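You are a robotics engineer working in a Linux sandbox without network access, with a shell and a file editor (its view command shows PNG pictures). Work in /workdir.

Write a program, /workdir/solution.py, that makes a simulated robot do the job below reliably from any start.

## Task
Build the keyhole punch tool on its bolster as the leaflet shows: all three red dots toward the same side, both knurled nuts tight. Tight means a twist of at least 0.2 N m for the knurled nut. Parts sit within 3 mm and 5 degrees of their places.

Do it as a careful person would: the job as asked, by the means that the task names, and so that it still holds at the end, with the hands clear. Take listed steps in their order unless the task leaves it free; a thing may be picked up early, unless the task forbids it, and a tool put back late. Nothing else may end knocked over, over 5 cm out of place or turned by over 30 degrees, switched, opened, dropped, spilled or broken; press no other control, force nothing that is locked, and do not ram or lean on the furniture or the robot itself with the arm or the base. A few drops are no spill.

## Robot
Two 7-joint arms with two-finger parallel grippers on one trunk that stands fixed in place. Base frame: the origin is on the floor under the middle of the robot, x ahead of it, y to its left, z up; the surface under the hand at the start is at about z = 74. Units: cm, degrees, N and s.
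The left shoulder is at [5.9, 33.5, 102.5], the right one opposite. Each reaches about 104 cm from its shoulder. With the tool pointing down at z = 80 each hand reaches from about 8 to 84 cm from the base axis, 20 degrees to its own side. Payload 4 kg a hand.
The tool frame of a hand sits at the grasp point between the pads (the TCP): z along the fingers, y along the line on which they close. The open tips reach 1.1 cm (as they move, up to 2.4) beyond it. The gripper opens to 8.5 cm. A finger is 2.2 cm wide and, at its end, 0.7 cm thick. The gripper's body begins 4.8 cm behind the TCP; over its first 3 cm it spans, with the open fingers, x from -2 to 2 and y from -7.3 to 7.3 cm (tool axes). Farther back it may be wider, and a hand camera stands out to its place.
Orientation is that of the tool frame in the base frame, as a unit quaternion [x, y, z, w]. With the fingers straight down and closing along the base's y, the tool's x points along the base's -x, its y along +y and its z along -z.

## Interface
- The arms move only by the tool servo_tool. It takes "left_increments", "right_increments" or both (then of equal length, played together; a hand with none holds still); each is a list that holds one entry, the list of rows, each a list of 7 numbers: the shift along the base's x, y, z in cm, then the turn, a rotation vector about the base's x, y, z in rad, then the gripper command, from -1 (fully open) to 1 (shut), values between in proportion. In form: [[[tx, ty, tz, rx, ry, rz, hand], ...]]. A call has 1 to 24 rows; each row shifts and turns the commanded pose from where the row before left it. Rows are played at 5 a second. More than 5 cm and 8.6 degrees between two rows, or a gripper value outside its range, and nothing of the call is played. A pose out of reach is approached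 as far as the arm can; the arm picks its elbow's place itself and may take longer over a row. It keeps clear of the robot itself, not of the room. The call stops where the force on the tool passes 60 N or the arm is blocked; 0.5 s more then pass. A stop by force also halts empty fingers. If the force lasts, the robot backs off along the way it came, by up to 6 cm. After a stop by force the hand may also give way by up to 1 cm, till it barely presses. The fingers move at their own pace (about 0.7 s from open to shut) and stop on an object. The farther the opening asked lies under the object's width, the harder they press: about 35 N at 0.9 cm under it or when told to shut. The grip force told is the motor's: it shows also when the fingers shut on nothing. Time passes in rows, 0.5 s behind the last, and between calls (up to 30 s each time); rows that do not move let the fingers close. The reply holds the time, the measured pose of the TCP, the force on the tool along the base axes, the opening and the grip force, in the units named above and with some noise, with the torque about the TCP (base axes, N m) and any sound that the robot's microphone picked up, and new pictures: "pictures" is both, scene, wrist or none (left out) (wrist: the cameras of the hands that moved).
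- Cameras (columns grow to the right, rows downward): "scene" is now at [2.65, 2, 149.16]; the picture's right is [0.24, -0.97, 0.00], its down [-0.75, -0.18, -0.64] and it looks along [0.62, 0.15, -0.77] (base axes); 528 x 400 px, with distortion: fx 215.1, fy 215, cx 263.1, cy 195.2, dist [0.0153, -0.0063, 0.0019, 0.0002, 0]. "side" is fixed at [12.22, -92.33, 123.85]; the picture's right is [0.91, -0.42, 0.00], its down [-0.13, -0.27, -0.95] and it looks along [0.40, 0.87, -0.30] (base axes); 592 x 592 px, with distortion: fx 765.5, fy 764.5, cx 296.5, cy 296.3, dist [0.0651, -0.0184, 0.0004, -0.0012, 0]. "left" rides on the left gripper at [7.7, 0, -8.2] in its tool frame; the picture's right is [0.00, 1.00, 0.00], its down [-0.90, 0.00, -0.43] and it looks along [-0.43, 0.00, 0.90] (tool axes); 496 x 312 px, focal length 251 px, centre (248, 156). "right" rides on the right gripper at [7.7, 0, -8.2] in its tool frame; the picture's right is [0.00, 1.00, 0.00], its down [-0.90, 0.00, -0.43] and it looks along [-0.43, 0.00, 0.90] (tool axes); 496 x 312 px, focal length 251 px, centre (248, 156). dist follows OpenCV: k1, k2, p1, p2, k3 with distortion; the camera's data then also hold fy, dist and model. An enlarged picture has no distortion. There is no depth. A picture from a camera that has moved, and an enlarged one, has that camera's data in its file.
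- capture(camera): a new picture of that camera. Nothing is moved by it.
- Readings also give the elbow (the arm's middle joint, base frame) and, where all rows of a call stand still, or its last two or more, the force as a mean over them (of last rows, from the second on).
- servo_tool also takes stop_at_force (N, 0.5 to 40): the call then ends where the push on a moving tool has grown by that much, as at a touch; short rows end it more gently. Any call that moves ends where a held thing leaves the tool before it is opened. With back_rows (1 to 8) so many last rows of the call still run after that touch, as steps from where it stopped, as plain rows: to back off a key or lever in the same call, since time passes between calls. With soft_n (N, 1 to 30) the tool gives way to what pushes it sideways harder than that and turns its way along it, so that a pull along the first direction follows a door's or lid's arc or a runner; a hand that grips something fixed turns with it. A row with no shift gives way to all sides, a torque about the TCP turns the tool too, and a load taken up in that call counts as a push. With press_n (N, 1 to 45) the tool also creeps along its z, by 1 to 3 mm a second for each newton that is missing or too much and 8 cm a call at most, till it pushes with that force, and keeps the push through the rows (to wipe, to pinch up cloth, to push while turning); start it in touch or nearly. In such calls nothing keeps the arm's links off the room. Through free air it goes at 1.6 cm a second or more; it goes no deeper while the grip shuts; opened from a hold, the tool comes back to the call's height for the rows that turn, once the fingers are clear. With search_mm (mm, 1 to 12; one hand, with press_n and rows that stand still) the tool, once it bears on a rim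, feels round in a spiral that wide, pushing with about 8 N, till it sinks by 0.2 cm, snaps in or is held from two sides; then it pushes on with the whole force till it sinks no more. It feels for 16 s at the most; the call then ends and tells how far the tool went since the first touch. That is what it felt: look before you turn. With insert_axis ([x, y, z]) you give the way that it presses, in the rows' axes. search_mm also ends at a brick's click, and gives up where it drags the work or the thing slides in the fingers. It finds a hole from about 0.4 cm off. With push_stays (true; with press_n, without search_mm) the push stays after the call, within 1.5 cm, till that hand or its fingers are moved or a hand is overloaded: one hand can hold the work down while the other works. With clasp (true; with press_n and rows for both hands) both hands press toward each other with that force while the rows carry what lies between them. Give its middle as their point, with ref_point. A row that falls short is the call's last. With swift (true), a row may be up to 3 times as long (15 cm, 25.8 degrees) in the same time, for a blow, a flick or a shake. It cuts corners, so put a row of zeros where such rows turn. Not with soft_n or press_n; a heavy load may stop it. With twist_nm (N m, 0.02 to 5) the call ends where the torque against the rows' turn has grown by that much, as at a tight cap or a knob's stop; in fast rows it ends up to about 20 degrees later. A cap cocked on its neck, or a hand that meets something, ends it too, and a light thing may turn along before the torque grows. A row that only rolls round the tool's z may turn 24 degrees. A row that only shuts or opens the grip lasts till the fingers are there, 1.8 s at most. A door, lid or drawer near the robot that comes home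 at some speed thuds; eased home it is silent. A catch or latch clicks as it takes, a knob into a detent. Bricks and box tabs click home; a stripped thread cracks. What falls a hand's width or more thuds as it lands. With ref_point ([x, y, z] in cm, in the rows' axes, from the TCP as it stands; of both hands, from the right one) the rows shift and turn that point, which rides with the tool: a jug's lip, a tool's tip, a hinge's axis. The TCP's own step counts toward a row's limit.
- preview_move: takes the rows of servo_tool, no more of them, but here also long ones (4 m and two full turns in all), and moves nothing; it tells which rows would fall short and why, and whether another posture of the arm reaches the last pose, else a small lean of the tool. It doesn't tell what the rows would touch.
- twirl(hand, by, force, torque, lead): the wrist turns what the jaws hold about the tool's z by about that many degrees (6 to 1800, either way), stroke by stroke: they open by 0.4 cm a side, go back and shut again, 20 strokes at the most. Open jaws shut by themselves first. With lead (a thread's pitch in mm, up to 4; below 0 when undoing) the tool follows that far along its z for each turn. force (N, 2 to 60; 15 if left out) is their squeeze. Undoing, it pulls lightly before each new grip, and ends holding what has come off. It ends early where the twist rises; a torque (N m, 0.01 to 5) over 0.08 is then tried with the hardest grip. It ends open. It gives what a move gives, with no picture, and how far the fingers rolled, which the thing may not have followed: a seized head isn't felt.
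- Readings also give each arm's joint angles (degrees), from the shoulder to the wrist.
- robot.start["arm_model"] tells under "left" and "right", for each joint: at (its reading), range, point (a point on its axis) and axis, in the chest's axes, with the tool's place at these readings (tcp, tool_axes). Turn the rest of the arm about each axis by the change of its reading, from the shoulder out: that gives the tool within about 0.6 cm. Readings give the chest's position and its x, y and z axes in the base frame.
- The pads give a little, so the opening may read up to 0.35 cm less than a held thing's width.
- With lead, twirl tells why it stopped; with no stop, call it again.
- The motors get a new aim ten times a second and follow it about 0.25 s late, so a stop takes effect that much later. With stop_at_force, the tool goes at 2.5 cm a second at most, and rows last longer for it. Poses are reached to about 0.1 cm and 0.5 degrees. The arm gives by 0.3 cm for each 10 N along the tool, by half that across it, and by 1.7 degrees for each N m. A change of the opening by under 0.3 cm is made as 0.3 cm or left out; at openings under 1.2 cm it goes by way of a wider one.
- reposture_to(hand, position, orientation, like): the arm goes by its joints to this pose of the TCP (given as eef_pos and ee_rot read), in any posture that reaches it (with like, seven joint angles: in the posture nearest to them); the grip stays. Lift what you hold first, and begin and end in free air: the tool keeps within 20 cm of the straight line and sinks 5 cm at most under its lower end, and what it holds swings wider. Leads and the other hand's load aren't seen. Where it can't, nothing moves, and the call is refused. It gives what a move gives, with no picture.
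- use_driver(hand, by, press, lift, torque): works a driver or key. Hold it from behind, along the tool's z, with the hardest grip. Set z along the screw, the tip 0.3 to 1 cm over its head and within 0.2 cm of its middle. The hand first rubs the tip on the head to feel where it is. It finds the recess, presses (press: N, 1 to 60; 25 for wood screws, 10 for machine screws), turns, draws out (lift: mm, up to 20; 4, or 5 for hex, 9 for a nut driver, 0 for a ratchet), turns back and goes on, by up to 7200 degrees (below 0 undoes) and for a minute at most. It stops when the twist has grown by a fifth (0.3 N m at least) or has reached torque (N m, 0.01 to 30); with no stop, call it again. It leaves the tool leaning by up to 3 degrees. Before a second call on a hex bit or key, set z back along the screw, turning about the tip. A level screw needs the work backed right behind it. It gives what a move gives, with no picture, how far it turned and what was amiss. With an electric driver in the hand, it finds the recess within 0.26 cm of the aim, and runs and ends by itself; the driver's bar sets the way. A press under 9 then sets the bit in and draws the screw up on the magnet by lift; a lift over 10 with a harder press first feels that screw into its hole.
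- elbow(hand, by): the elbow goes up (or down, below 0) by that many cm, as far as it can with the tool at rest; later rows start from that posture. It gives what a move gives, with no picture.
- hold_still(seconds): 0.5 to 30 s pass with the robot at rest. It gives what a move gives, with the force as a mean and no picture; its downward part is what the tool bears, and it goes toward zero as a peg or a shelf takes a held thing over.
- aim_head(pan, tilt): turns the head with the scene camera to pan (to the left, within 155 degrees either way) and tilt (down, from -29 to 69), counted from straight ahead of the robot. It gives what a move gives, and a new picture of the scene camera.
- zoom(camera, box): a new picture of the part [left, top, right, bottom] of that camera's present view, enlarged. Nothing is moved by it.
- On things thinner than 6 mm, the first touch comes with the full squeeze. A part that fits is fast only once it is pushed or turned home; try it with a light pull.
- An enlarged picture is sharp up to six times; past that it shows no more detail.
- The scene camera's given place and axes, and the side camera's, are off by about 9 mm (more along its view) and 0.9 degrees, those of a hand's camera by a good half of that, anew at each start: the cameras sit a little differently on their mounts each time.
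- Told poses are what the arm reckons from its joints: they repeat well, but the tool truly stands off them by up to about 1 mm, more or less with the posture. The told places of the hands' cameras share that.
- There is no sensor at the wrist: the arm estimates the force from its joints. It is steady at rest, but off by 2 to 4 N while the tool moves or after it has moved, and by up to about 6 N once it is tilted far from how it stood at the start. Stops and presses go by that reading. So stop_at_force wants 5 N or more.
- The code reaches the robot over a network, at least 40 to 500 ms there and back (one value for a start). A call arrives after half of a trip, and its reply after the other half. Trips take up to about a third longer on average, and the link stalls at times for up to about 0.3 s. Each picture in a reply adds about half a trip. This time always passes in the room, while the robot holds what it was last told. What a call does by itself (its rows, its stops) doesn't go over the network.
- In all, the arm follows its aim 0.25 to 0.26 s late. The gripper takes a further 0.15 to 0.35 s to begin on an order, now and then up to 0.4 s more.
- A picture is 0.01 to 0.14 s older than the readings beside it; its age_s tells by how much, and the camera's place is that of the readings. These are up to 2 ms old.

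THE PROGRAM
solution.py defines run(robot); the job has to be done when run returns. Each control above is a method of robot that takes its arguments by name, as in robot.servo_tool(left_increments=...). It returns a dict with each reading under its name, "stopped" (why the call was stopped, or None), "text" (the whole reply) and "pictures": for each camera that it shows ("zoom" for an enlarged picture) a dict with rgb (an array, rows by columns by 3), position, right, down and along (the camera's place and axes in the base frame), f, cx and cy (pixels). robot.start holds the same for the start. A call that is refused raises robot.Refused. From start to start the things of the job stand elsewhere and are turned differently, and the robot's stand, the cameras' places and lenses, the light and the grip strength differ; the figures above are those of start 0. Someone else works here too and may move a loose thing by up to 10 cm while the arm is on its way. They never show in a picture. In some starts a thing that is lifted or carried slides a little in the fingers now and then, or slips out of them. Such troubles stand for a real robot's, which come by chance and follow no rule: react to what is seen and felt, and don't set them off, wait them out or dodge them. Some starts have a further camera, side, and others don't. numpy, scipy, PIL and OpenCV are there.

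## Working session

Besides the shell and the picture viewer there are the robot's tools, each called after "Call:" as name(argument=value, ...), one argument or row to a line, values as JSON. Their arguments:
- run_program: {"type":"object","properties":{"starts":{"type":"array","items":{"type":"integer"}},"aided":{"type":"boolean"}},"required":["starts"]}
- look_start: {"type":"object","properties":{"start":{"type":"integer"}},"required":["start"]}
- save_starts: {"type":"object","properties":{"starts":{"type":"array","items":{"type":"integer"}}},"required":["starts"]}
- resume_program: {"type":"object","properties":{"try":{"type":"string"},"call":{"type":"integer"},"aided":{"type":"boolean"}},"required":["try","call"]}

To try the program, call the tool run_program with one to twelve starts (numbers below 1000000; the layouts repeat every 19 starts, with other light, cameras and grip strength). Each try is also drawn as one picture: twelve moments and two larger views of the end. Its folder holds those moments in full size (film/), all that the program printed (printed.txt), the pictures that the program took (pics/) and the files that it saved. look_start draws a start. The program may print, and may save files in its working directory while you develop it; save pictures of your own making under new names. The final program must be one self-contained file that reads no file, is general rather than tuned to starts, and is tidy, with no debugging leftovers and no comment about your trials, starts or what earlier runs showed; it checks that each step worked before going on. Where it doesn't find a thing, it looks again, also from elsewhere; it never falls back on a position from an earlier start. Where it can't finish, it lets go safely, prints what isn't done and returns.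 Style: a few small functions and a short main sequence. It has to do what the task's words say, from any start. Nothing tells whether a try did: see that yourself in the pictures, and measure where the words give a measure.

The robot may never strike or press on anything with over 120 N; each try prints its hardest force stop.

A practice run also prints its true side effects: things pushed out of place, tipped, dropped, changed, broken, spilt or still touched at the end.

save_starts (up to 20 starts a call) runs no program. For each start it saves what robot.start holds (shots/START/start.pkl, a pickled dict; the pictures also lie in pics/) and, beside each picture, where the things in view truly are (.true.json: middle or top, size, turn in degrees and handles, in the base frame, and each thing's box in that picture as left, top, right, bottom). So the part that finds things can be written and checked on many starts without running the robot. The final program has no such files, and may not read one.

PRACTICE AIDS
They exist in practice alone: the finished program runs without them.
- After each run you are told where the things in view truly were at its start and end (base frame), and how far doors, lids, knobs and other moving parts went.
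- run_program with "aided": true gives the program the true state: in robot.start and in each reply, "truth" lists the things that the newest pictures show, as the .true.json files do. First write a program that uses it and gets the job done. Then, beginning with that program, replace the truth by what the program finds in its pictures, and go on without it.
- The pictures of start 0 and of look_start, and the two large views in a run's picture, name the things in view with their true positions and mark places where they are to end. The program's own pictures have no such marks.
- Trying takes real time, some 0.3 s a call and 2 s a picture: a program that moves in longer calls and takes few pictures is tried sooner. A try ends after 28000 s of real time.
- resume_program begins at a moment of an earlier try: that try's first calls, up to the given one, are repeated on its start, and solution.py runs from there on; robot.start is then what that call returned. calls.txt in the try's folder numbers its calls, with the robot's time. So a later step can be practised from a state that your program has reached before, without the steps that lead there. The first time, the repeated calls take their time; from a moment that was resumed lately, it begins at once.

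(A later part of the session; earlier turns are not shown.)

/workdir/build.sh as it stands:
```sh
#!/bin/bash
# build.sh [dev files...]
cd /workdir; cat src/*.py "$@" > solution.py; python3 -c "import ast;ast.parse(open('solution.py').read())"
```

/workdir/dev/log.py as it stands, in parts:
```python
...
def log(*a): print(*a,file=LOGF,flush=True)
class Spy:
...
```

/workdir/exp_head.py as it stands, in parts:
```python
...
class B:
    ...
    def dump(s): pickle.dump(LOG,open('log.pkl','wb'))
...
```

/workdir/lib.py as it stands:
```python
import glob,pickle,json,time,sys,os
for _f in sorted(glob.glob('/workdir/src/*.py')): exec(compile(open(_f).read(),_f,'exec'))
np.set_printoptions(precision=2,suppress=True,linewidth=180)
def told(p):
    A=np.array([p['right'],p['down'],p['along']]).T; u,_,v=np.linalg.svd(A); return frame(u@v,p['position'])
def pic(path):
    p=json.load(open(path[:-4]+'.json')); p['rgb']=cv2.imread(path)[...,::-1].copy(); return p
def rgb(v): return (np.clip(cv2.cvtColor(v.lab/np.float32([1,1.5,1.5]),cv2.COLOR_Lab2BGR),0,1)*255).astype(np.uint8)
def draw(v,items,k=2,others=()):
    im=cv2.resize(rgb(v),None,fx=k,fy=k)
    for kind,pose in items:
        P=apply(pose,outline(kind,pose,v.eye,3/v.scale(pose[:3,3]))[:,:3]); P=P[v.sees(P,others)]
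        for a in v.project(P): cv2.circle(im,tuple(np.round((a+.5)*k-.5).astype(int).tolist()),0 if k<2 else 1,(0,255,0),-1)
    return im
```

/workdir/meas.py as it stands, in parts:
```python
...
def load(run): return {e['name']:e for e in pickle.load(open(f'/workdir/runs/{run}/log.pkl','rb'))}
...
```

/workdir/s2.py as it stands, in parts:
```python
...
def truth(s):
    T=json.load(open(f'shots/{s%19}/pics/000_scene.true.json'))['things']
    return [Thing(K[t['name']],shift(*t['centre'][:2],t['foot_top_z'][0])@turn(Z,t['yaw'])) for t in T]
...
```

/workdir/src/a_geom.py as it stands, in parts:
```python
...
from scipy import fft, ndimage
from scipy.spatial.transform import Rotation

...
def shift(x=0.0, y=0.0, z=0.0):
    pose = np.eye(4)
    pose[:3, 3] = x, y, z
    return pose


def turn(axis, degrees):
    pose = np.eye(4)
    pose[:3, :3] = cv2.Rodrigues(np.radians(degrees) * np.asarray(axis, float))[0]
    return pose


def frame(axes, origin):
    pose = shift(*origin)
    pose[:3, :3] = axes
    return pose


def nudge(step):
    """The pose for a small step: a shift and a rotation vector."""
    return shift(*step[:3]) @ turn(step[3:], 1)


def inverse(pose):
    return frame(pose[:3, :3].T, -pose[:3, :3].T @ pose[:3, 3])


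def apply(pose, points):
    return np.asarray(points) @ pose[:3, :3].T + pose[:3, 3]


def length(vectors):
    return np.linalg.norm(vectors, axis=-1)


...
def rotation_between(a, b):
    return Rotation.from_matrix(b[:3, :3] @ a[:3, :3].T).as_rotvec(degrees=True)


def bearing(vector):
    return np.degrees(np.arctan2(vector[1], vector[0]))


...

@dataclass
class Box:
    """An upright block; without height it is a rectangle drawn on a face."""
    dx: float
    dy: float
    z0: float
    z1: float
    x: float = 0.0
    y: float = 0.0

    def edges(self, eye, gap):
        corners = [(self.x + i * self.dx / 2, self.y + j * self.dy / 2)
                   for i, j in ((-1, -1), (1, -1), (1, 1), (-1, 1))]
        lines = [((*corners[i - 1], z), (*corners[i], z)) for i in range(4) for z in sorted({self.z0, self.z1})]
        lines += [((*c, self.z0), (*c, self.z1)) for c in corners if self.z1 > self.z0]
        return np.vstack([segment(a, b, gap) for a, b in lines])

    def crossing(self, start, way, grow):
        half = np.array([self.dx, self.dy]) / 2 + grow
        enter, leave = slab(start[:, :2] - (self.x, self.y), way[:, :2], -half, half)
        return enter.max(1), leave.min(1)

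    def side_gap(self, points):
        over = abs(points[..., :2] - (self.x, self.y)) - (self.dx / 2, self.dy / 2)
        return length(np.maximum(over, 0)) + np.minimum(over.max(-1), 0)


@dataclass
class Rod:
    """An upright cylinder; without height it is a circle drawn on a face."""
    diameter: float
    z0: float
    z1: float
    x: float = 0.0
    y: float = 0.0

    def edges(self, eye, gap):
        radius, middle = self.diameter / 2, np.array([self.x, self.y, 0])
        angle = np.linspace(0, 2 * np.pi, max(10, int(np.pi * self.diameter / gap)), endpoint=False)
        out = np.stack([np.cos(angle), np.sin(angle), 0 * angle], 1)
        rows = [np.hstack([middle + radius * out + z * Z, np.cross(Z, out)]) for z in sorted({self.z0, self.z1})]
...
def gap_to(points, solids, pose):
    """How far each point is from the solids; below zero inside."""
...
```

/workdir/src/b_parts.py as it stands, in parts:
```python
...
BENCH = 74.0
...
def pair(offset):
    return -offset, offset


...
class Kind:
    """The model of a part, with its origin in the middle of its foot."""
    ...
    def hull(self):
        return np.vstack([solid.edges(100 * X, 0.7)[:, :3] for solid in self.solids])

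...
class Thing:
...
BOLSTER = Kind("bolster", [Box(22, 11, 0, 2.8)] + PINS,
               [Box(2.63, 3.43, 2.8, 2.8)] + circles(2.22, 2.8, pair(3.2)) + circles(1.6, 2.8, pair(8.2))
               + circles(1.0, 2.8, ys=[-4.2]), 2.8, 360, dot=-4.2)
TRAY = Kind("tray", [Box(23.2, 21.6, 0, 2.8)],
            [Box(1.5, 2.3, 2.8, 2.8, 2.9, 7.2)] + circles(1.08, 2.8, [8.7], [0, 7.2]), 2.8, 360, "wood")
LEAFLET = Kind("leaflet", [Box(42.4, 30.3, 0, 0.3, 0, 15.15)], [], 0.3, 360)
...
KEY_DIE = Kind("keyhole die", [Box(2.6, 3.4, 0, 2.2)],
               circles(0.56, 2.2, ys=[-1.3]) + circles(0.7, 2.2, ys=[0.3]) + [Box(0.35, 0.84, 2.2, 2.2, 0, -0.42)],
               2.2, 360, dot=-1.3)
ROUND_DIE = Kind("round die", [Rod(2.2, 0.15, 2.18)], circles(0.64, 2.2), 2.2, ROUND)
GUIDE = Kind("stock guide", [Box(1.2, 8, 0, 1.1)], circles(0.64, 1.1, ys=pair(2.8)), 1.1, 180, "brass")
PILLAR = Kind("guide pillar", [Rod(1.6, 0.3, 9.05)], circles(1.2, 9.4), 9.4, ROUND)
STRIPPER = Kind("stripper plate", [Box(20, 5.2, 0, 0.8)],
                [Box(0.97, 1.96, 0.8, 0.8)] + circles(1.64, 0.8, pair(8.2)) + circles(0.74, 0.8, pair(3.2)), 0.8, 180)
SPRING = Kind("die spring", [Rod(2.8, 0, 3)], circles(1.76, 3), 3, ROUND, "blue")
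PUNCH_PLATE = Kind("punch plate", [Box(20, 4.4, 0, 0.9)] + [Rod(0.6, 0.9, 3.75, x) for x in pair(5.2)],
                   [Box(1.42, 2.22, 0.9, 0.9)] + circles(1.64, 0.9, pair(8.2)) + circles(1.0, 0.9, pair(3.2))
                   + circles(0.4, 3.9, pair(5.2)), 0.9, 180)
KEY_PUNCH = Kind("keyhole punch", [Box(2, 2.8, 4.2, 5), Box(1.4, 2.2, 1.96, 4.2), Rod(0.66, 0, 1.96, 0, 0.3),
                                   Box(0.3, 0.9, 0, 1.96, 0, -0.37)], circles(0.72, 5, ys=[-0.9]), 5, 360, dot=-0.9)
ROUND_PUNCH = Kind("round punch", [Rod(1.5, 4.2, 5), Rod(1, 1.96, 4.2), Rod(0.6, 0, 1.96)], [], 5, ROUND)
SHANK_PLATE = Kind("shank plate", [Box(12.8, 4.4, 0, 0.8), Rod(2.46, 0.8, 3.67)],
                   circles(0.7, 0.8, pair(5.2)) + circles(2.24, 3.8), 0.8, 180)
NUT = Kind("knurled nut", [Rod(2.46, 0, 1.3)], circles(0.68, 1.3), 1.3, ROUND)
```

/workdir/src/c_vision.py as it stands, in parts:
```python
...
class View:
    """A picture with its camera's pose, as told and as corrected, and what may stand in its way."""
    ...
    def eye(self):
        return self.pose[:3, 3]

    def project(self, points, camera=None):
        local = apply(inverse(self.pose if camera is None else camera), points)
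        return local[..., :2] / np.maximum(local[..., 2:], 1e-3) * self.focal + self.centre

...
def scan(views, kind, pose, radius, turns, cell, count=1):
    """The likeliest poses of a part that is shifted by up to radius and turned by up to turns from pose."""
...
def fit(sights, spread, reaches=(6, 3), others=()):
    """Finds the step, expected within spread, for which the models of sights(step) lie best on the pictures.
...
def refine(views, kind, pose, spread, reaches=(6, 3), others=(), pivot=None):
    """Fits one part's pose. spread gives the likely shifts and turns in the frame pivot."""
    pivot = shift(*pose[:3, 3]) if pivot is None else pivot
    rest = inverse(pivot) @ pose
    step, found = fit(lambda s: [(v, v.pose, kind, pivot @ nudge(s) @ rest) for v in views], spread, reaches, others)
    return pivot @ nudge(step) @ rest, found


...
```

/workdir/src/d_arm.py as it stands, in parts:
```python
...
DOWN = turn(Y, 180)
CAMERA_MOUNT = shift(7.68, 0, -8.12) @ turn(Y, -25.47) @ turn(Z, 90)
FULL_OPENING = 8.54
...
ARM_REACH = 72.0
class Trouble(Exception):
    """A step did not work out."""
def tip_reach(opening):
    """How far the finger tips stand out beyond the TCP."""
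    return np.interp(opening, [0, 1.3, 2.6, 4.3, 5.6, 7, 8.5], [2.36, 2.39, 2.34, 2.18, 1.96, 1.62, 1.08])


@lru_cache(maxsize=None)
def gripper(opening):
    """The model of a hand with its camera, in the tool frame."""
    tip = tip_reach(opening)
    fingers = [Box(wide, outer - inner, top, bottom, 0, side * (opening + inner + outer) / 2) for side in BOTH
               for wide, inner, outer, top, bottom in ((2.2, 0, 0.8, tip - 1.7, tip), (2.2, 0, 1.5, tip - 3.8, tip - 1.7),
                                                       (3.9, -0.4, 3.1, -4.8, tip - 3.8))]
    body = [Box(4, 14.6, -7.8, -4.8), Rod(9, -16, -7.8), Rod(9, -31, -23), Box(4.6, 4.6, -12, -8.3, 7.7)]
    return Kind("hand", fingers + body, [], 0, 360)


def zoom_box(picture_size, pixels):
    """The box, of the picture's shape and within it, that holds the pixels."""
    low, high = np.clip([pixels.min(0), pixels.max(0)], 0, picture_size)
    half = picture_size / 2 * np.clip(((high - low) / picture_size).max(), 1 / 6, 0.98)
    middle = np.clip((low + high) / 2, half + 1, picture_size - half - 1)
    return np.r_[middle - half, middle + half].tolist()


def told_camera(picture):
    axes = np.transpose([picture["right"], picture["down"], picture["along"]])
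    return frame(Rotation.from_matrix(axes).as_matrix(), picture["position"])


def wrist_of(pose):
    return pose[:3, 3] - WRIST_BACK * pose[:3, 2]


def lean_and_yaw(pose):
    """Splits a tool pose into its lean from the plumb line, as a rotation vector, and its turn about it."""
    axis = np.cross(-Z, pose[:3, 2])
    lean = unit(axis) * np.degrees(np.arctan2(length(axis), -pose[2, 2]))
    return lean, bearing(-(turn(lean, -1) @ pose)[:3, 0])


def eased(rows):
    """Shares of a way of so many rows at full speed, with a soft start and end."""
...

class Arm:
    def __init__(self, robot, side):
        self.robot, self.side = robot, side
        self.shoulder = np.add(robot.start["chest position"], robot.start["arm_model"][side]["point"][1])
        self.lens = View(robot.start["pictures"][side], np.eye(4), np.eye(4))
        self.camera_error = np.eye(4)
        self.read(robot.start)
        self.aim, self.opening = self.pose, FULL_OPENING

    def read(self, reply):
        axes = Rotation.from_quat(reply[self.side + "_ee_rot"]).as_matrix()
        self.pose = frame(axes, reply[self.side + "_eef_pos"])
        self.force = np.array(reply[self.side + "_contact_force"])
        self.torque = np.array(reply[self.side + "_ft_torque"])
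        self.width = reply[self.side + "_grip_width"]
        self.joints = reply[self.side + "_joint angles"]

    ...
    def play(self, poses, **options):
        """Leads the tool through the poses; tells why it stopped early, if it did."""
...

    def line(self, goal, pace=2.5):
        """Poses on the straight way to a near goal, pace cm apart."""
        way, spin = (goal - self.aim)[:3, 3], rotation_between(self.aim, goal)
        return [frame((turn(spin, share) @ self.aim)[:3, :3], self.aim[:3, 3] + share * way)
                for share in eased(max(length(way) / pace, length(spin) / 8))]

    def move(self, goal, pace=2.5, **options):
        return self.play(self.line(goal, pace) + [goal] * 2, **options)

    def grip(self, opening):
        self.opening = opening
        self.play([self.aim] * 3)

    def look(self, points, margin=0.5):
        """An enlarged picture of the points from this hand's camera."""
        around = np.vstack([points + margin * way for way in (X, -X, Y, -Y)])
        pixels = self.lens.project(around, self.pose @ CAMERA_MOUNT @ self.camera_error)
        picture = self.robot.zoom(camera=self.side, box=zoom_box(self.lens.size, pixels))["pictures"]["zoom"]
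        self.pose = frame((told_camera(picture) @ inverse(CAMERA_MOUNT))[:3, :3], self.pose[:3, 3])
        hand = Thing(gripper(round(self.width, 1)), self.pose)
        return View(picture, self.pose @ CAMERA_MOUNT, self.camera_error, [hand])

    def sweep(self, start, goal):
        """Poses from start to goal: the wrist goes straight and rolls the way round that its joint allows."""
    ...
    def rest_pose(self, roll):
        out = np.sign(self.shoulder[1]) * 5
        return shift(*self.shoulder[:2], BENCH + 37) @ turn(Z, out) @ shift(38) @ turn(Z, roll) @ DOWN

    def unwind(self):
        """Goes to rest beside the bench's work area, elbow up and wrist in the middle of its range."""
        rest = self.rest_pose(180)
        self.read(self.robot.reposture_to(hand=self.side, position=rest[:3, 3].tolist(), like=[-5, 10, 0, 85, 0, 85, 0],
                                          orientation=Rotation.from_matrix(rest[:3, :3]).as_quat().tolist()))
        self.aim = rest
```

```bash
cd /workdir; grep -v '#' runs/008_start0/log.txt; grep '#' runs/008_start0/log.txt | head -4; cat > t3.py <<'E'
from lib import *
ims=[]
for i in range(3):
    p,pose,w=pickle.load(open(f'runs/008_start0/g{i}.pkl','rb')); v=View(p,told(p),np.eye(4))
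    ims.append(draw(v,[(gripper(round(w,1)),pose)],1)[:,60:-60])
cv2.imwrite('pics/m.png',np.hstack(ims))
E
python3 t3.py
```

```text
left 180 90 None [-0.03 -0.01  0.01] [ 0.09 -0.07  0.23] [14.6, 54.8, -5.3, 46.3, 4.5, 79.1, -1.7]
left 110 90 None [-0.02 -0.03  0.01] [0.21 0.04 0.12] [10.2, 56.1, -18.6, 45.5, 15.7, 80.4, 63.3]
left 40 90 None [-0.01 -0.07  0.01] [0.14 0.04 0.11] [6.5, 58.0, -31.2, 45.0, 26.4, 82.2, 128.7]
left 110 98 None [-0.05 -0.02  0.04] [-0.15 -0.17 -0.07] [11.3, 54.3, -19.0, 34.2, 15.3, 92.8, 65.1]
left 180 98 None [-0.05 -0.07  0.02] [ 0.12  0.05 -0.11] [14.5, 53.8, -7.3, 33.7, 6.0, 92.8, -1.5]
left 250 98 None [-0.07 -0.02  0.04] [ 0.1  -0.02 -0.04] [17.6, 53.2, 4.3, 34.4, -3.3, 92.6, -68.2]
left 320 90 None [-0.06 -0.02  0.01] [-0.07  0.12  0.03] [21.4, 54.8, 14.4, 46.5, -12.0, 80.0, -133.9]
left 250 90 None [-0.07 -0.07  0.02] [0.05 0.01 0.02] [16.9, 54.6, 1.2, 46.3, -1.0, 79.2, -69.0]
left 180 90 None [-0.05 -0.05  0.01] [ 0.1  -0.11  0.11] [12.4, 55.2, -11.9, 46.1, 10.0, 79.4, -4.2]
right 180 90 None [-0.04 -0.   -0.04] [ 0.02 -0.25  0.09] [34.0, 59.7, -11.4, 36.4, 10.0, 84.3, -3.4]
right 110 90 None [-0.05 -0.04 -0.04] [ 0.14 -0.23 -0.  ] [37.3, 59.0, 0.6, 36.9, -0.5, 83.9, -69.6]
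right 40 90 None [-0.04 -0.03 -0.05] [ 0.17 -0.14  0.11] [40.5, 59.1, 12.4, 37.0, -10.8, 84.5, -135.6]
right 110 98 None [-0.03  0.04 -0.02] [-0.07 -0.16  0.02] [37.7, 60.2, 3.0, 19.5, -2.5, 100.3, -69.3]
right 180 98 None [-0.08  0.02 -0.02] [-0.08 -0.19 -0.11] [36.6, 60.2, -3.9, 19.9, 3.6, 99.9, -0.7]
right 250 98 None [-0.01  0.01 -0.05] [-0.14 -0.08  0.07] [35.6, 60.9, -10.6, 18.8, 9.5, 100.6, 68.4]
right 320 90 None [-0.03 -0.01 -0.04] [-0.2  -0.02  0.13] [31.9, 60.9, -20.1, 35.2, 17.7, 85.8, 134.1]
right 250 90 None [-0.02  0.01 -0.03] [0.03 0.13 0.37] [34.5, 60.0, -9.4, 35.4, 8.0, 85.1, 67.7]
right 180 90 None [ 0.01 -0.   -0.09] [-0.   -0.13 -0.04] [37.7, 59.3, 1.9, 36.4, -1.6, 84.3, 0.8]
  #1 t9 repos l0  p[43.78, 36.84, 111.0] F[-0.7, -1.9, -0.8] T[0.2, -0.1, -0.11] w8.51 
  #2 t17 repos r0  p[43.65, -36.82, 111.01] F[-0.4, -0.7, -1.1] T[0.14, 0.05, -0.05] w8.51 
  #3 t20 servo r14  p[38.0, -44.94, 106.04] F[1.5, 1.2, 2.9] T[-0.22, 0.26, 0.16] w2.53 right joints allow a turn about the tool's z of: [260.0, -90.0]
  #5 t25 servo r16  p[37.98, -44.99, 106.0] F[1.0, 0.6, -0.4] T[-0.18, 0.28, 0.03] w2.53 right joints allow a turn about the tool's z of: [170.0, -180.0]
```

View /workdir/pics/m.png

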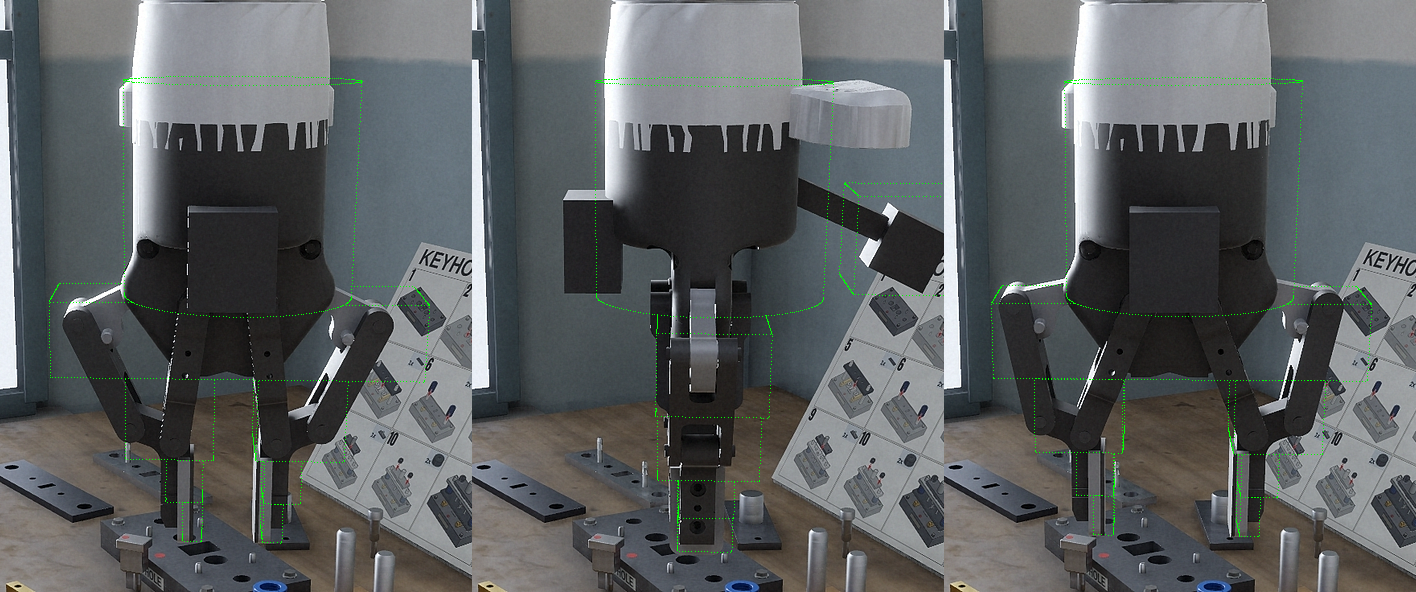

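```bash
cd /workdir; python3 - <<'E'
s=open('src/d_arm.py').read()
a=s.index("    fingers = [Box(wide"); b=s.index('    return Kind("hand"')
s=s[:a]+'''    sections = (2.2, 0, 0.75, tip - 3.8, tip), (1.6, 0.75, 1.4, tip - 3.8, tip - 0.55), (3.9, -0.4, 3.8, -4.8, tip - 3.8)
    fingers = [Box(wide, outer - inner, back, front, 0, side * (opening + inner + outer) / 2)
               for side in BOTH for wide, inner, outer, back, front in sections]
    body = [Box(4, 14.6, -7.8, -4.8), Rod(9, -31, -7.8), Box(16.6, 4, -12.5, -7.4, 2.5)]
'''+s[b:]
open('src/d_arm.py','w').write(s)
E
cat > t4.py <<'E'
from lib import *
D=pickle.load(open('runs/008_start0/cal.pkl','rb'))
B0=shift(68.5,14.2,74)@turn(Z,-90); ims=[]
np.set_printoptions(precision=3)
for s,L in D.items():
    V=[View(p,pose@CAMERA_MOUNT,np.eye(4),[Thing(gripper(round(w,1)),pose)]) for p,pose,w in L]
    t0=time.time()
    seen=[]
    for v in V:
        p=scan([v],BOLSTER,B0,3,5,.12)[0]
        p,sc=refine([v],BOLSTER,p,[1,1,1.5,2,2,5],(10,6,3),pivot=p@shift(0,0,2.8)); seen.append(inverse(v.pose)@p); print(round(sc,2),end=' ')
    from scipy.optimize import least_squares
    P=BOLSTER.hull[::15]
    r=least_squares(lambda x:np.concatenate([(apply(v.told@nudge(x[:6])@q,P)-apply(shift(x[6],x[7])@B0@turn(Z,x[8]),P)).ravel() for v,q in zip(V,seen)]),np.zeros(9))
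    print(s,r.x,np.std(r.fun),time.time()-t0)
    E=nudge(r.x[:6]); B=shift(*r.x[6:8])@B0@turn(Z,r.x[8])
    for v in V: v.pose=v.told@E
    f0=[v.focal for v in V]
    for k in(.98,.99,1,1.01,1):
        for v,f in zip(V,f0): v.focal=f*k
        st,sc=fit(lambda x:[(v,v.told@E@nudge(x[:6]),BOLSTER,B@nudge(x[6:])) for v in V],[1,1,1,2,2,2,1,1,.01,.1,.1,2],(6,3,3))
        print(k,st+np.r_[r.x[:6],np.zeros(6)],round(sc,3))
    E=E@nudge(st[:6]); B=B@nudge(st[6:]); print(B[:3,3],bearing(B[:3,0]))
    for v in V:
        v.pose=v.told@E
        p,sc=refine([v],BOLSTER,B,[1,1,1,.01,.01,2],(3,3),pivot=shift(*apply(B,2.8*Z))); print((p-B)[:3,3],rotation_between(B,p)[2].round(2),round(sc,2))
    ims+=[draw(v,[(BOLSTER,B)],1) for v in V[0:9:3]]
cv2.imwrite('pics/m.png',np.vstack([np.hstack(ims[:3]),np.hstack(ims[3:])]))
E
python3 t4.py
```

```text
0.0 0.0 0.0 0.0 0.0 0.0 0.0 0.0 0.0 left [  2.193   0.04    0.009   0.047  -6.497  13.929  -0.339   0.51  -14.258] 0.02999761232066278 0.6003608703613281
0.98 [ 2.059 -0.014  0.113 -0.215 -6.15  13.247  0.008 -0.014  0.    -0.091 -0.033  0.353] 0.778
0.99 [ 2.041  0.022 -0.116 -0.134 -6.123 13.336  0.008 -0.014  0.    -0.07  -0.038  0.25 ] 0.796
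1 [ 2.036  0.055 -0.345 -0.065 -6.135 13.5    0.007 -0.013 -0.    -0.037 -0.041  0.07 ] 0.804
1.01 [ 2.038  0.086 -0.575  0.    -6.17  13.71   0.004 -0.012 -0.    -0.004 -0.046 -0.162] 0.802
1 [ 2.036  0.055 -0.345 -0.065 -6.135 13.5    0.007 -0.013 -0.    -0.037 -0.041  0.07 ] 0.804
[68.147 14.707 74.   ] -104.18876540111177
[ 0.007 -0.006 -0.011] -0.03 0.76
[-0.01   0.008 -0.005] 0.02 0.87
[ 0.008  0.004 -0.025] -0.06 0.7
[0.013 0.009 0.011] 0.01 0.87
[ 0.019 -0.     0.015] -0.05 0.75
[0.025 0.025 0.082] 0.03 0.92
[-0.028 -0.006  0.027] -0.01 0.82
[0.014 0.038 0.069] 0.05 0.91
[-0.017  0.    -0.015] -0.05 0.77
0.0 0.0 0.0 0.0 0.0 0.0 0.0 0.0 0.0 right [ -3.99    0.827   0.38    0.024  13.475 -28.34   -5.24    3.488  31.381] 0.02628693828395991 0.5315754413604736
0.98 [ -3.882   0.776   0.494  -0.138  13.195 -28.169  -0.041   0.145  -0.      0.114   0.015  -0.233] 0.729
0.99 [ -3.803   0.8     0.233  -0.096  12.952 -27.69    0.038   0.206  -0.      0.07   -0.017  -0.771] 0.763
1 [ -3.725   0.818  -0.013  -0.068  12.715 -27.212   0.118   0.265   0.      0.047  -0.067  -1.306] 0.783
1.01 [ -3.681   0.842  -0.253  -0.026  12.587 -26.932   0.167   0.299   0.      0.021  -0.126  -1.624] 0.773
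1 [ -3.725   0.818  -0.013  -0.068  12.715 -27.212   0.118   0.265   0.      0.047  -0.067  -1.306] 0.783
[63.548 17.726 74.   ] -59.92523885554762
[ 0.009 -0.013  0.028] -0.03 0.83
[-0.01   0.011 -0.042] 0.0 0.84
[0.015 0.004 0.014] -0.03 0.72
[ 0.005  0.011 -0.005] 0.03 0.86
[-0.013  0.003  0.024] 0.01 0.84
[-0.003 -0.014  0.025] 0.05 0.78
[-0.014 -0.003 -0.005] -0.05 0.77
[0.004 0.013 0.007] 0.01 0.77
[ 0.007 -0.006  0.014] -0.03 0.83
```

View /workdir/pics/m.png

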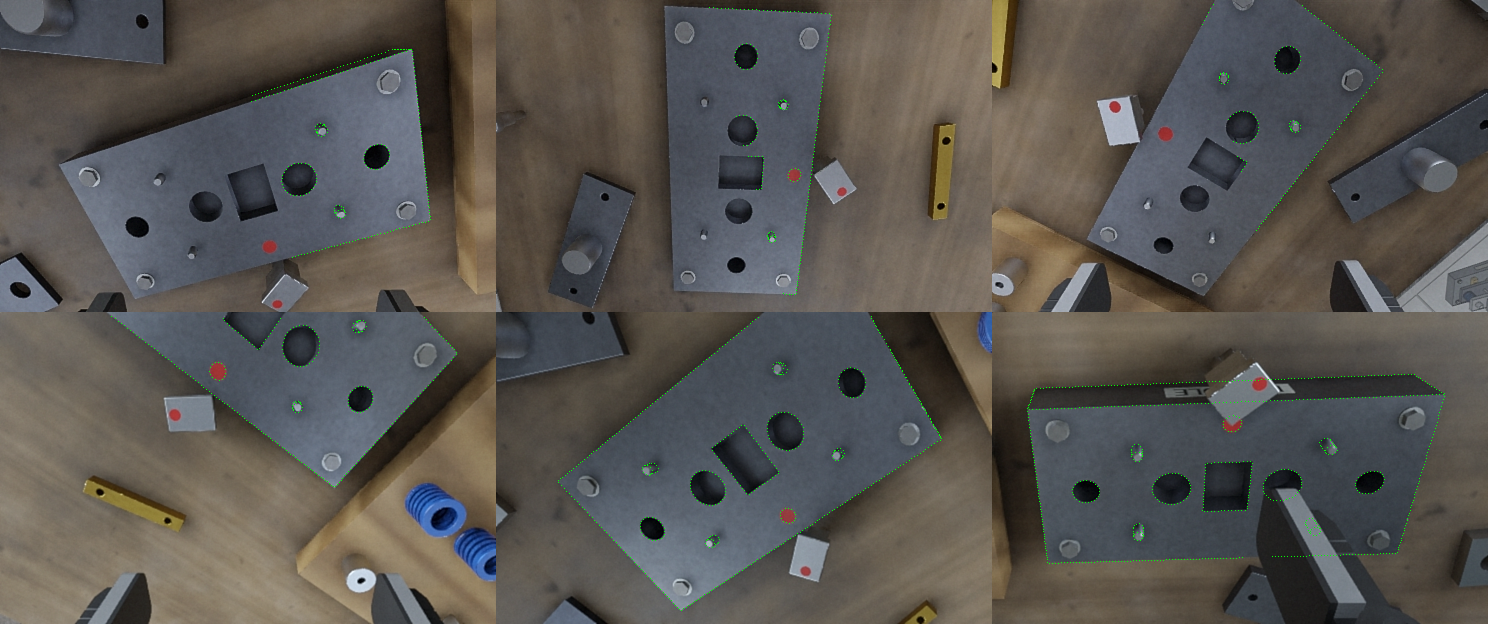

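```bash
cd /workdir; python3 - <<'E'
s=open('src/d_arm.py').read()
s=s.replace('''def gripper(opening):
    """The model of a hand with its camera, in the tool frame."""''','''def gripper(opening, whole=True):
    """The model of a whole hand with its camera, or of its fingers alone, in the tool frame."""''')
s=s.replace('Kind("hand", fingers + body, [], 0, 360)','Kind("hand", fingers + body * whole, [], 0, 360)')
s=s.replace("hand = Thing(gripper(round(self.width, 1)), self.pose)","hand = Thing(gripper(round(self.width + 0.1, 1), False), self.pose)")
s=s.replace('''    def line(self, goal, pace=2.5):
        """Poses on the straight way to a near goal, pace cm apart."""
        way, spin = (goal - self.aim)[:3, 3], rotation_between(self.aim, goal)
        return [frame((turn(spin, share) @ self.aim)[:3, :3], self.aim[:3, 3] + share * way)
                for share in eased(max(length(way) / pace, length(spin) / 8))]

''','').replace("self.play(self.line(goal, pace) +","self.play(line(self.aim, goal, pace) +")
s=s.replace('''class Arm:''','''def line(start, goal, pace=2.5):
    """Poses on the straight way to a near goal, up to pace cm apart."""
    way, spin = (goal - start)[:3, 3], rotation_between(start, goal)
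    return [frame((turn(spin, share) @ start)[:3, :3], start[:3, 3] + share * way)
            for share in eased(max(length(way) / pace, length(spin) / 8))]


def above(pose, height):
    return shift(z=height) @ pose


class Arm:''')
open('src/d_arm.py','w').write(s.rstrip('\n')+'\n')
s=open('src/b_parts.py').read()
s+='''

@dataclass
class Hold:
    """Where the fingers take a part: its width there, from and to which height, and the turn of the closing line."""
    width: float
    z0: float
    z1: float
    yaw: float = 0.0
    y: float = 0.0


HOLDS = {
    KEY_DIE: [Hold(3.4, 1.3, 2.2), Hold(2.6, 1.3, 2.2, 90)],
    ROUND_DIE: [Hold(2.2, 1.3, 2.2)],
    GUIDE: [Hold(1.2, 0.2, 1.1, 90, y) for y in pair(2.4)],
    PILLAR: [Hold(1.6, 6.8, 9.4)],
    STRIPPER: [Hold(5.2, 0.15, 0.8)],
    SPRING: [Hold(2.8, 1.0, 3.0)],
    PUNCH_PLATE: [Hold(4.4, 0.15, 0.9)],
    KEY_PUNCH: [Hold(2.8, 4.3, 5), Hold(2.0, 4.3, 5, 90)],
    ROUND_PUNCH: [Hold(1.5, 4.3, 5)],
    SHANK_PLATE: [Hold(4.4, 0.15, 0.8)],
    NUT: [Hold(2.46, 0.3, 1.3)],
}


@dataclass
class Seat:
    """A part's place on the bolster, and how far it slides into or over others to get there."""
    kind: Kind
    x: float
    z: float
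    depth: float


STEPS = [Seat(kind, x, z, depth) for kind, xs, z, depth in (
    (KEY_DIE, [0], 1.4, 1.4), (ROUND_DIE, pair(3.2), 1.4, 1.4), (GUIDE, pair(5.2), 2.8, 0.92),
    (PILLAR, pair(8.2), 0.4, 2.4), (STRIPPER, [0], 3.9, 5.9), (SPRING, pair(8.2), 4.7, 5.1),
    (PUNCH_PLATE, [0], 7.7, 2.1), (KEY_PUNCH, [0], 4.4, 4.2), (ROUND_PUNCH, pair(3.2), 4.4, 4.2),
    (SHANK_PLATE, [0], 9.4, 2.2), (NUT, pair(5.2), 10.2, 1.4)) for x in xs]
'''
open('src/b_parts.py','w').write(s)
E
cat > src/e_plan.py <<'E'


# ---------------------------------------------------------------- planning

FINGER_ROOM = 1.0


@dataclass
class Plan:
    """How a part is moved: the tool's pose on the part, and the part's poses before and after."""
    cost: float
    arm: Arm
    width: float
    grasp: np.ndarray
    start: np.ndarray
    goal: np.ndarray


def gaps(kind, pose, things):
    """How far a body stays from the bench and from each thing near it."""
    hull = apply(pose, kind.hull)
    found = [hull[:, 2].min() - BENCH]
    for thing in things:
        if length(hull - thing.place).min() < np.hypot(thing.kind.radius, thing.kind.height) + 3:
            found.append(min(gap_to(hull, thing.kind.solids, thing.pose).min(),
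                             gap_to(apply(thing.pose, thing.kind.hull), kind.solids, pose).min()))
    return np.array(found)


def effort(arm, pose, width, rise, things):
    """How awkward it is to take or leave a part in this tool pose; infinite if it cannot be done."""
    stretch = [length(wrist_of(above(pose, height)) - arm.shoulder) for height in (0, rise)]
    lean, roll = length(lean_and_yaw(pose)[0]), abs(arm.roll(pose) - 180)
    if max(stretch) > ARM_REACH or min(stretch) < 25 or lean > 62 or roll > 155:
        return np.inf
    room = gaps(gripper(min(width + FINGER_ROOM, FULL_OPENING)), pose, things)
    if room.min() < 0.04:
        return np.inf
    return lean / 10 + (roll / 150) ** 2 + max(0, max(stretch) - 68) / 5 + 4 * (np.maximum(0, 0.8 - room) ** 2).sum()


def alike(kind, pose):
    """The poses in which the part looks and serves the same."""
    return [pose @ turn(Z, angle) for angle in range(0, 360, kind.period or 15)]


def plan_move(arms, kind, start, goal, depth, things):
    """The easiest way for one hand to bring a part from start to goal, or None."""
    best = None
    for tilt in sorted(np.arange(-60, 61, 7.5), key=abs):
        for arm, hold, flip in itertools.product(arms, HOLDS[kind], (0, 180) if kind.period else (0,)):
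            grasp = (shift(0, hold.y, (hold.z0 + hold.z1) / 2) @ turn(Z, hold.yaw + flip) @ DOWN @ turn(Y, tilt)
                     @ shift(z=(hold.z1 - hold.z0) / 2 - tip_reach(hold.width)))
            ends = [min(((effort(arm, pose @ grasp, hold.width, rise, things), pose) for pose in alike(kind, end)),
                        key=lambda item: item[0]) for end, rise in ((start, 8), (goal, depth + 5))]
            cost = ends[0][0] + ends[1][0]
            if cost < (best.cost if best else np.inf):
                best = Plan(cost, arm, hold.width, grasp, ends[0][1], ends[1][1])
        if best and tilt >= 0:
            break
    return best


def travel(arm, goal, things, load=None):
    """Brings the tool to goal, high enough to pass over the things; load is what it holds, in the tool frame."""
    bodies = [Thing(gripper(FULL_OPENING), shift(z=1.3))] + [load] * bool(load)
    for height in np.arange(BENCH + 10, BENCH + 40, 2.0):
        up, over = (above(pose, max(0, height - pose[2, 3])) for pose in (arm.aim, goal))
        way = arm.sweep(up, over)
        if all(gaps(body.kind, pose @ body.pose, things).min() > 1.8 for pose in way for body in bodies):
            break
    if arm.play(line(arm.aim, up) + way + line(over, goal) + [goal] * 2):
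        raise Trouble("the arm was held up on its way")
    if abs(arm.joints[2]) > 35:
        arm.read(arm.robot.elbow(hand=arm.side, by=20))
E
cat > src/f_survey.py <<'E'


# ---------------------------------------------------------------- finding things


class Cell:
    """The robot and what is known about the things on the bench."""

    def __init__(self, robot):
        self.robot = robot
        self.arms = [Arm(robot, "left"), Arm(robot, "right")]
        self.head_error = np.eye(4)
        self.bolster = self.tray = None
        self.things = []

    def besides(self, part):
        return [thing for thing in self.things if thing is not part]


def calibrate_hand(cell, arm):
    """Finds how the hand's camera sits on its mount, and the bolster's exact pose, from views all round."""
    bolster = cell.bolster
    out = (bolster.place - arm.shoulder) * (1, 1, 0)
    spot = shift(*bolster.place) @ turn(Z, bearing(out)) @ shift(-max(0, length(out) - 67))
    views, seen = [], []
    for aside, height, roll in ((7, 22, 180), (0, 16, 60), (0, 16, 180), (0, 16, 300), (-7, 22, 180)):
        travel(arm, spot @ shift(0, aside, height) @ turn(Z, roll) @ DOWN, cell.things)
        view = arm.look(apply(bolster.pose, BOLSTER.hull), 2.5)
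        pose = scan([view], BOLSTER, bolster.pose, 5, 6, 0.12)[0]
        pose, share = refine([view], BOLSTER, pose, [1, 1, 1, 1, 1, 3], (10, 6, 3), pivot=above(pose, BOLSTER.face))
        if share > 0.45:
            views.append(view)
            seen.append(apply(inverse(view.pose) @ pose, BOLSTER.hull[::15]))
    if len(views) < 3:
        raise Trouble("the hand's camera does not show the bolster")
    spread = np.array([0.5, 0.5, 0.5, 0.6, 0.6, 0.6, 3, 3, 0.01, 0.02, 0.02, 3])
    step = least_squares(lambda s: np.r_[0.2 * s / spread, np.ravel(
        [apply(v.told @ nudge(s[:6]), points) - apply(bolster.pose @ nudge(s[6:]), BOLSTER.hull[::15])
         for v, points in zip(views, seen)])], np.zeros(12)).x
    step += fit(lambda s: [(v, v.told @ nudge((step + s)[:6]), BOLSTER, bolster.pose @ nudge((step + s)[6:]))
                           for v in views], spread, (5, 3))[0]
    arm.camera_error, bolster.pose = nudge(step[:6]), bolster.pose @ nudge(step[6:])
    log('calib', arm.side, len(views), step, bolster.place, bearing(bolster.pose[:3, 0]))  # DEV
E
sed -i 's/^from scipy.spatial/from scipy.optimize import least_squares\nfrom scipy.spatial/' src/a_geom.py
cat > src/g_steps.py <<'E'


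# ---------------------------------------------------------------- handling


def make_way(cell, arm):
    for other in cell.arms:
        if other is not arm and length((other.aim - other.rest_pose(180))[:3, 3]) > 3:
            travel(other, other.rest_pose(180), cell.things)


def pick(cell, part, plan):
    """Looks at the part from close by, takes it and lifts it. Returns it as a thing in the tool frame."""
    arm, kind, others = plan.arm, part.kind, cell.besides(part)
    make_way(cell, arm)
    arm.opening = FULL_OPENING
    travel(arm, above(plan.start @ plan.grasp, 8), cell.things)
    view = arm.look(apply(plan.start, kind.hull), 2.5)
    pose, share = max((refine([view], kind, pose, [1, 1, 0.05, 0.1, 0.1, 5], (6, 3), others)
                       for pose in scan([view], kind, plan.start, 2, 10, 0.06, 3)), key=lambda item: item[1])
    log('look1', (pose - plan.start)[:3, 3], rotation_between(plan.start, pose), round(share, 2))  # DEV
    p1 = pose  # DEV
    if share < 0.4:
        raise Trouble(f"the {kind.name} is not where it was")
    arm.opening = min(plan.width + FINGER_ROOM, FULL_OPENING)
    arm.move(above(pose @ plan.grasp, 4))
    views = [view, arm.look(apply(pose, kind.hull))]
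    pose, share = refine(views[1:], kind, pose, [0.3, 0.3, 0.05, 0.1, 0.1, 2], (8, 4), others)
    log('look2', (pose - p1)[:3, 3], rotation_between(p1, pose), round(share, 2), pose[:3, 3])  # DEV
    snap('pick', views[1], [(kind, pose)])  # DEV
    if share < 0.4:
        raise Trouble(f"the {kind.name} is not where it was")
    part.pose = pose
    if arm.move(pose @ plan.grasp, 0.5, stop_at_force=10):
        raise Trouble(f"the fingers met something beside the {kind.name}")
    arm.grip(max(0, plan.width - 1))
    if abs(arm.width - plan.width + 0.1) > 0.35:
        raise Trouble(f"the fingers missed the {kind.name}")
    held = inverse(arm.pose) @ pose
    load = Thing(kind, shift((held - inverse(plan.grasp))[0, 3], 0, (held - inverse(plan.grasp))[2, 3]) @ inverse(plan.grasp))
    arm.move(above(arm.aim, 3.5), 1)
    return load
E
cat >> dev/log.py <<'E'
SN=[0]
def snap(name,v,items,others=()):
    SN[0]+=1; cv2.imwrite(f'v{SN[0]:02d}_{name}.png',draw(v,items,1,others))
K={k.name:k for k in HOLDS}
E
cat > dev/e2.py <<'E'
def run(robot):
    robot=Spy(robot); cell=Cell(robot)
    for a in cell.arms: a.unwind()
    r=robot.aim_head(pan=0,tilt=50); p=r['pictures']['scene']; lens=View(p,told_camera(p),np.eye(4))
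    T=robot.truth; T=T['things'] if isinstance(T,dict) else T
    parts=[Thing(K[t['name']],shift(*t['centre'][:2],t['foot_top_z'][0])@turn(Z,t['yaw'])) for t in T]
    p=robot.zoom(camera='scene',box=zoom_box(lens.size,lens.project(np.array([[45,-22,75],[45,30,75],[80,0,75]]))))['pictures']['zoom']
    V=[View(p,told_camera(p),np.eye(4))]
    cell.bolster=Thing(BOLSTER,refine(V,BOLSTER,scan(V,BOLSTER,shift(58,0,BENCH)@turn(Z,-90),25,10,.25)[0],[1,1,.001,.001,.001,5])[0])
    kd=[t for t in parts if t.kind is KEY_DIE][0]; cell.tray=Thing(TRAY,kd.pose@shift(-2.9,7.2,-2.8))
    parts.append(Thing(NUT,cell.tray.pose@shift(2.9,0,2.8)))
    cell.things=[cell.bolster,cell.tray,Thing(LEAFLET,shift(22,-4,0)@shift(*cell.bolster.place)@turn(Z,-90)@turn(X,60))]+parts
    for a in cell.arms: make_way(cell,a); calibrate_hand(cell,a)
    for seat in STEPS[:NSTEPS]:
        part=[t for t in parts if t.kind is seat.kind and not t.fitted][0]; others=cell.besides(part); kind=part.kind
        t0=time.time(); plan=plan_move(cell.arms,kind,part.pose,cell.bolster.pose@shift(seat.x,0,seat.z),seat.depth,[o for o in others if o.kind is not BOLSTER or kind not in(KEY_DIE,ROUND_DIE)])
        log('=====',kind.name,seat.x,plan.arm.side,round(plan.cost,1),plan.width,lean_and_yaw(plan.start@plan.grasp),lean_and_yaw(plan.goal@plan.grasp),round(time.time()-t0,1))
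        arm=plan.arm; load=pick(cell,part,plan)
        travel(arm,above(plan.goal@inverse(load.pose),seat.depth+2),others,load)
        v=arm.look(apply(arm.pose@load.pose,kind.hull))
        pose,sc=refine([v],kind,arm.pose@load.pose,[.15,.05,.05,.3,2,.3],(10,4),pivot=arm.pose@shift(z=1.8)); snap('held',v,[(kind,pose)])
        h=inverse(arm.pose)@pose; log('held',(h-load.pose)[:3,3],rotation_between(load.pose,h),round(sc,2)); load.pose=h; part.pose=pose
        v=arm.look(apply(plan.goal,kind.hull),4); fitted=[cell.bolster]+[t for t in parts if t.fitted]; piv=shift(*plan.goal[:3,3])
        st,sc=fit(lambda s:[(v,v.pose,t.kind,piv@nudge(s)@inverse(piv)@t.pose) for t in fitted[:1]],[.2,.2,.1,.05,.05,.5],(5,3),[part]+fitted[1:]); snap('seat',v,[(BOLSTER,piv@nudge(st)@inverse(piv)@cell.bolster.pose)],[part]+fitted[1:])
        log('seat',st,round(sc,2))
        goal=piv@nudge(st)@inverse(piv)@plan.goal@inverse(load.pose); log('goal',goal[:3,3],'mouth',round(goal[2,3]+seat.depth,2))
        arm.aim=arm.pose
        arm.move(above(goal,seat.depth+.3),1)
        stop=arm.move(above(goal,-.3),.3,stop_at_force=8); left=arm.pose[2,3]-goal[2,3]; log('left',round(left,2))
        if left>.25 and kind is not NUT:
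            arm.play([arm.aim]*3,press_n=15,search_mm=3); arm.aim=arm.pose; log('left',(arm.pose-goal)[:3,3])
        if kind is NUT:
            for i in range(4):
                r=robot.twirl(hand=arm.side,by=1800,lead=1,torque=.3,force=20); arm.read(r)
                if 'twist' in r['text'] or r['stopped']: break
            arm.aim=arm.pose
        arm.grip(plan.width+.8); arm.move(above(arm.aim,4),1)
        part.pose=plan.goal; part.fitted=True
        v=arm.look(apply(part.pose,kind.hull),1); pose,sc=refine([v],kind,part.pose,[.03,.03,.5,.5,.5,1],(10,4),others); snap('done',v,[(kind,pose)],others)
        log('done',(pose-part.pose)[:3,3],round(sc,2),[(t['centre'],t['foot_top_z']) for t in (robot.truth['things'] if isinstance(robot.truth,dict) else robot.truth) if t['name']==kind.name])
        pickle.dump(([(t.kind.name,t.pose,t.fitted) for t in cell.things],[a.camera_error for a in cell.arms]),open(f'state{robot.n}.pkl','wb'))
    make_way(cell,None)
NSTEPS=7
E
./build.sh dev/log.py dev/e2.py; grep -A17 '^== 16' all_truth.txt | cut -c1-60
```

```text
== 16 [51.84, 28.73, 102.11] [49.64, -22.08, 101.41] [0.0, 0
   die spring [58.2, -13.6, 78.3] [2.8, 2.8, 3.0] -93.0 0 [7
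   die spring [58.5, -7.8, 78.3] [2.8, 2.8, 3.0] -93.0 0 [76
   guide pillar [65.4, -13.9, 79.0] [1.6, 1.6, 9.4] -93.0 0 
   guide pillar [65.7, -8.1, 79.0] [1.6, 1.6, 9.4] -93.0 0 [
   keyhole die [50.7, -19.0, 77.9] [2.6, 3.4, 2.2] -93.0 0 [
   keyhole punch [73.6, -19.6, 76.5] [2.0, 2.8, 5.0] -123.0 
   knurled nut [50.4, -24.8, 77.4] [2.5, 2.5, 1.3] -93.0 0 [
   punch plate [72.1, 42.5, 75.9] [20.0, 4.4, 3.9] -20.0 0 [
   round die [51.0, -13.2, 77.9] [2.2, 2.2, 2.2] -93.0 0 [76
   round die [51.3, -7.4, 77.9] [2.2, 2.2, 2.2] -93.0 0 [76.
   round punch [43.4, -3.4, 76.5] [1.5, 1.5, 5.0] 59.0 0 [74
   round punch [48.6, -34.6, 76.5] [1.5, 1.5, 5.0] 98.0 0 [7
   shank plate [70.7, 21.1, 75.9] [12.8, 4.4, 3.8] 80.0 0 [7
   stock guide [43.8, 19.1, 74.5] [1.2, 8.0, 1.1] 77.0 0 [74
   stock guide [46.6, 10.5, 74.5] [1.2, 8.0, 1.1] -33.0 0 [7
   stripper plate [49.2, 37.4, 74.4] [20.0, 5.2, 0.8] -106.0
== 17 [44.48, 11.52, 107.93] [46.64, -27.9, 104.79] [0.02, 0
```

Call:
run_program(
  starts=[16],
  aided=true,
)

```text
start 16: the program ran to its end; ended at 348 s after 141 calls; force stops 0; side effects: none; picture: runs/009_start16/film.png
truly, at the start (base frame, cm): keyhole die middle [50.7, -19.0, 77.9], turned -93.0 degrees; keyhole punch middle [73.6, -19.6, 76.5], turned -123.0 degrees; stripper plate middle [49.2, 37.4, 74.4], turned -106.0 degrees; punch plate middle [72.1, 42.5, 75.9], turned -20.0 degrees; shank plate middle [70.7, 21.1, 75.9], turned 80.0 degrees; guide pillar middle [65.7, -8.1, 79.0], turned -93.0 degrees; round die middle [51.3, -7.4, 77.9], turned -93.0 degrees; stock guide middle [43.8, 19.1, 74.5], turned 77.0 degrees; die spring middle [58.5, -7.8, 78.3], turned -93.0 degrees; round punch middle [43.4, -3.4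, 76.5], turned 59.0 degrees; guide pillar middle [65.4, -13.9, 79.0], turned -93.0 degrees; round die middle [51.0, -13.2, 77.9], turned -93.0 degrees; stock guide middle [46.6, 10.5, 74.5], turned -33.0 degrees; die spring middle [58.2, -13.6, 78.3], turned -93.0 degrees; round punch middle [48.6, -34.6, 76.5], turned 98.0 degrees; knurled nut middle [50.4, -24.8, 77.4], turned -93.0 degrees
truly, at the end (base frame, cm): keyhole die middle [58.0, 9.5, 76.5], turned -90.0 degrees; keyhole punch middle [73.6, -19.6, 76.5], turned -123.0 degrees; stripper plate middle [49.2, 37.4, 74.4], turned -106.0 degrees; punch plate middle [72.1, 42.5, 75.9], turned -20.0 degrees; shank plate middle [70.7, 21.1, 75.9], turned 80.0 degrees; guide pillar middle [58.0, 17.7, 79.1], turned -75.0 degrees; round die middle [58.0, 12.7, 76.5], turned -135.0 degrees; stock guide middle [58.0, 14.8, 77.3], turned 90.0 degrees; die spring middle [58.5, -7.8, 78.3], turned -93.0 degrees; round punch middle [43.4, -3.4, 76.5], turned 59.0 degrees; guide pillar middle [58.0, 1.3, 79.1], turned -75.0 degrees; round die middle [58.0, 6.3, 76.5], turned -29.0 degrees; stock guide middle [58.0, 4.3, 77.3], turned -90.0 degrees; die spring middle [58.2, -13.6, 78.3], turned -93.0 degrees; round punch middle [48.6, -34.6, 76.5], turned 98.0 degrees; knurled nut middle [50.4, -24.8, 77.4], turned -93.0 degrees
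```

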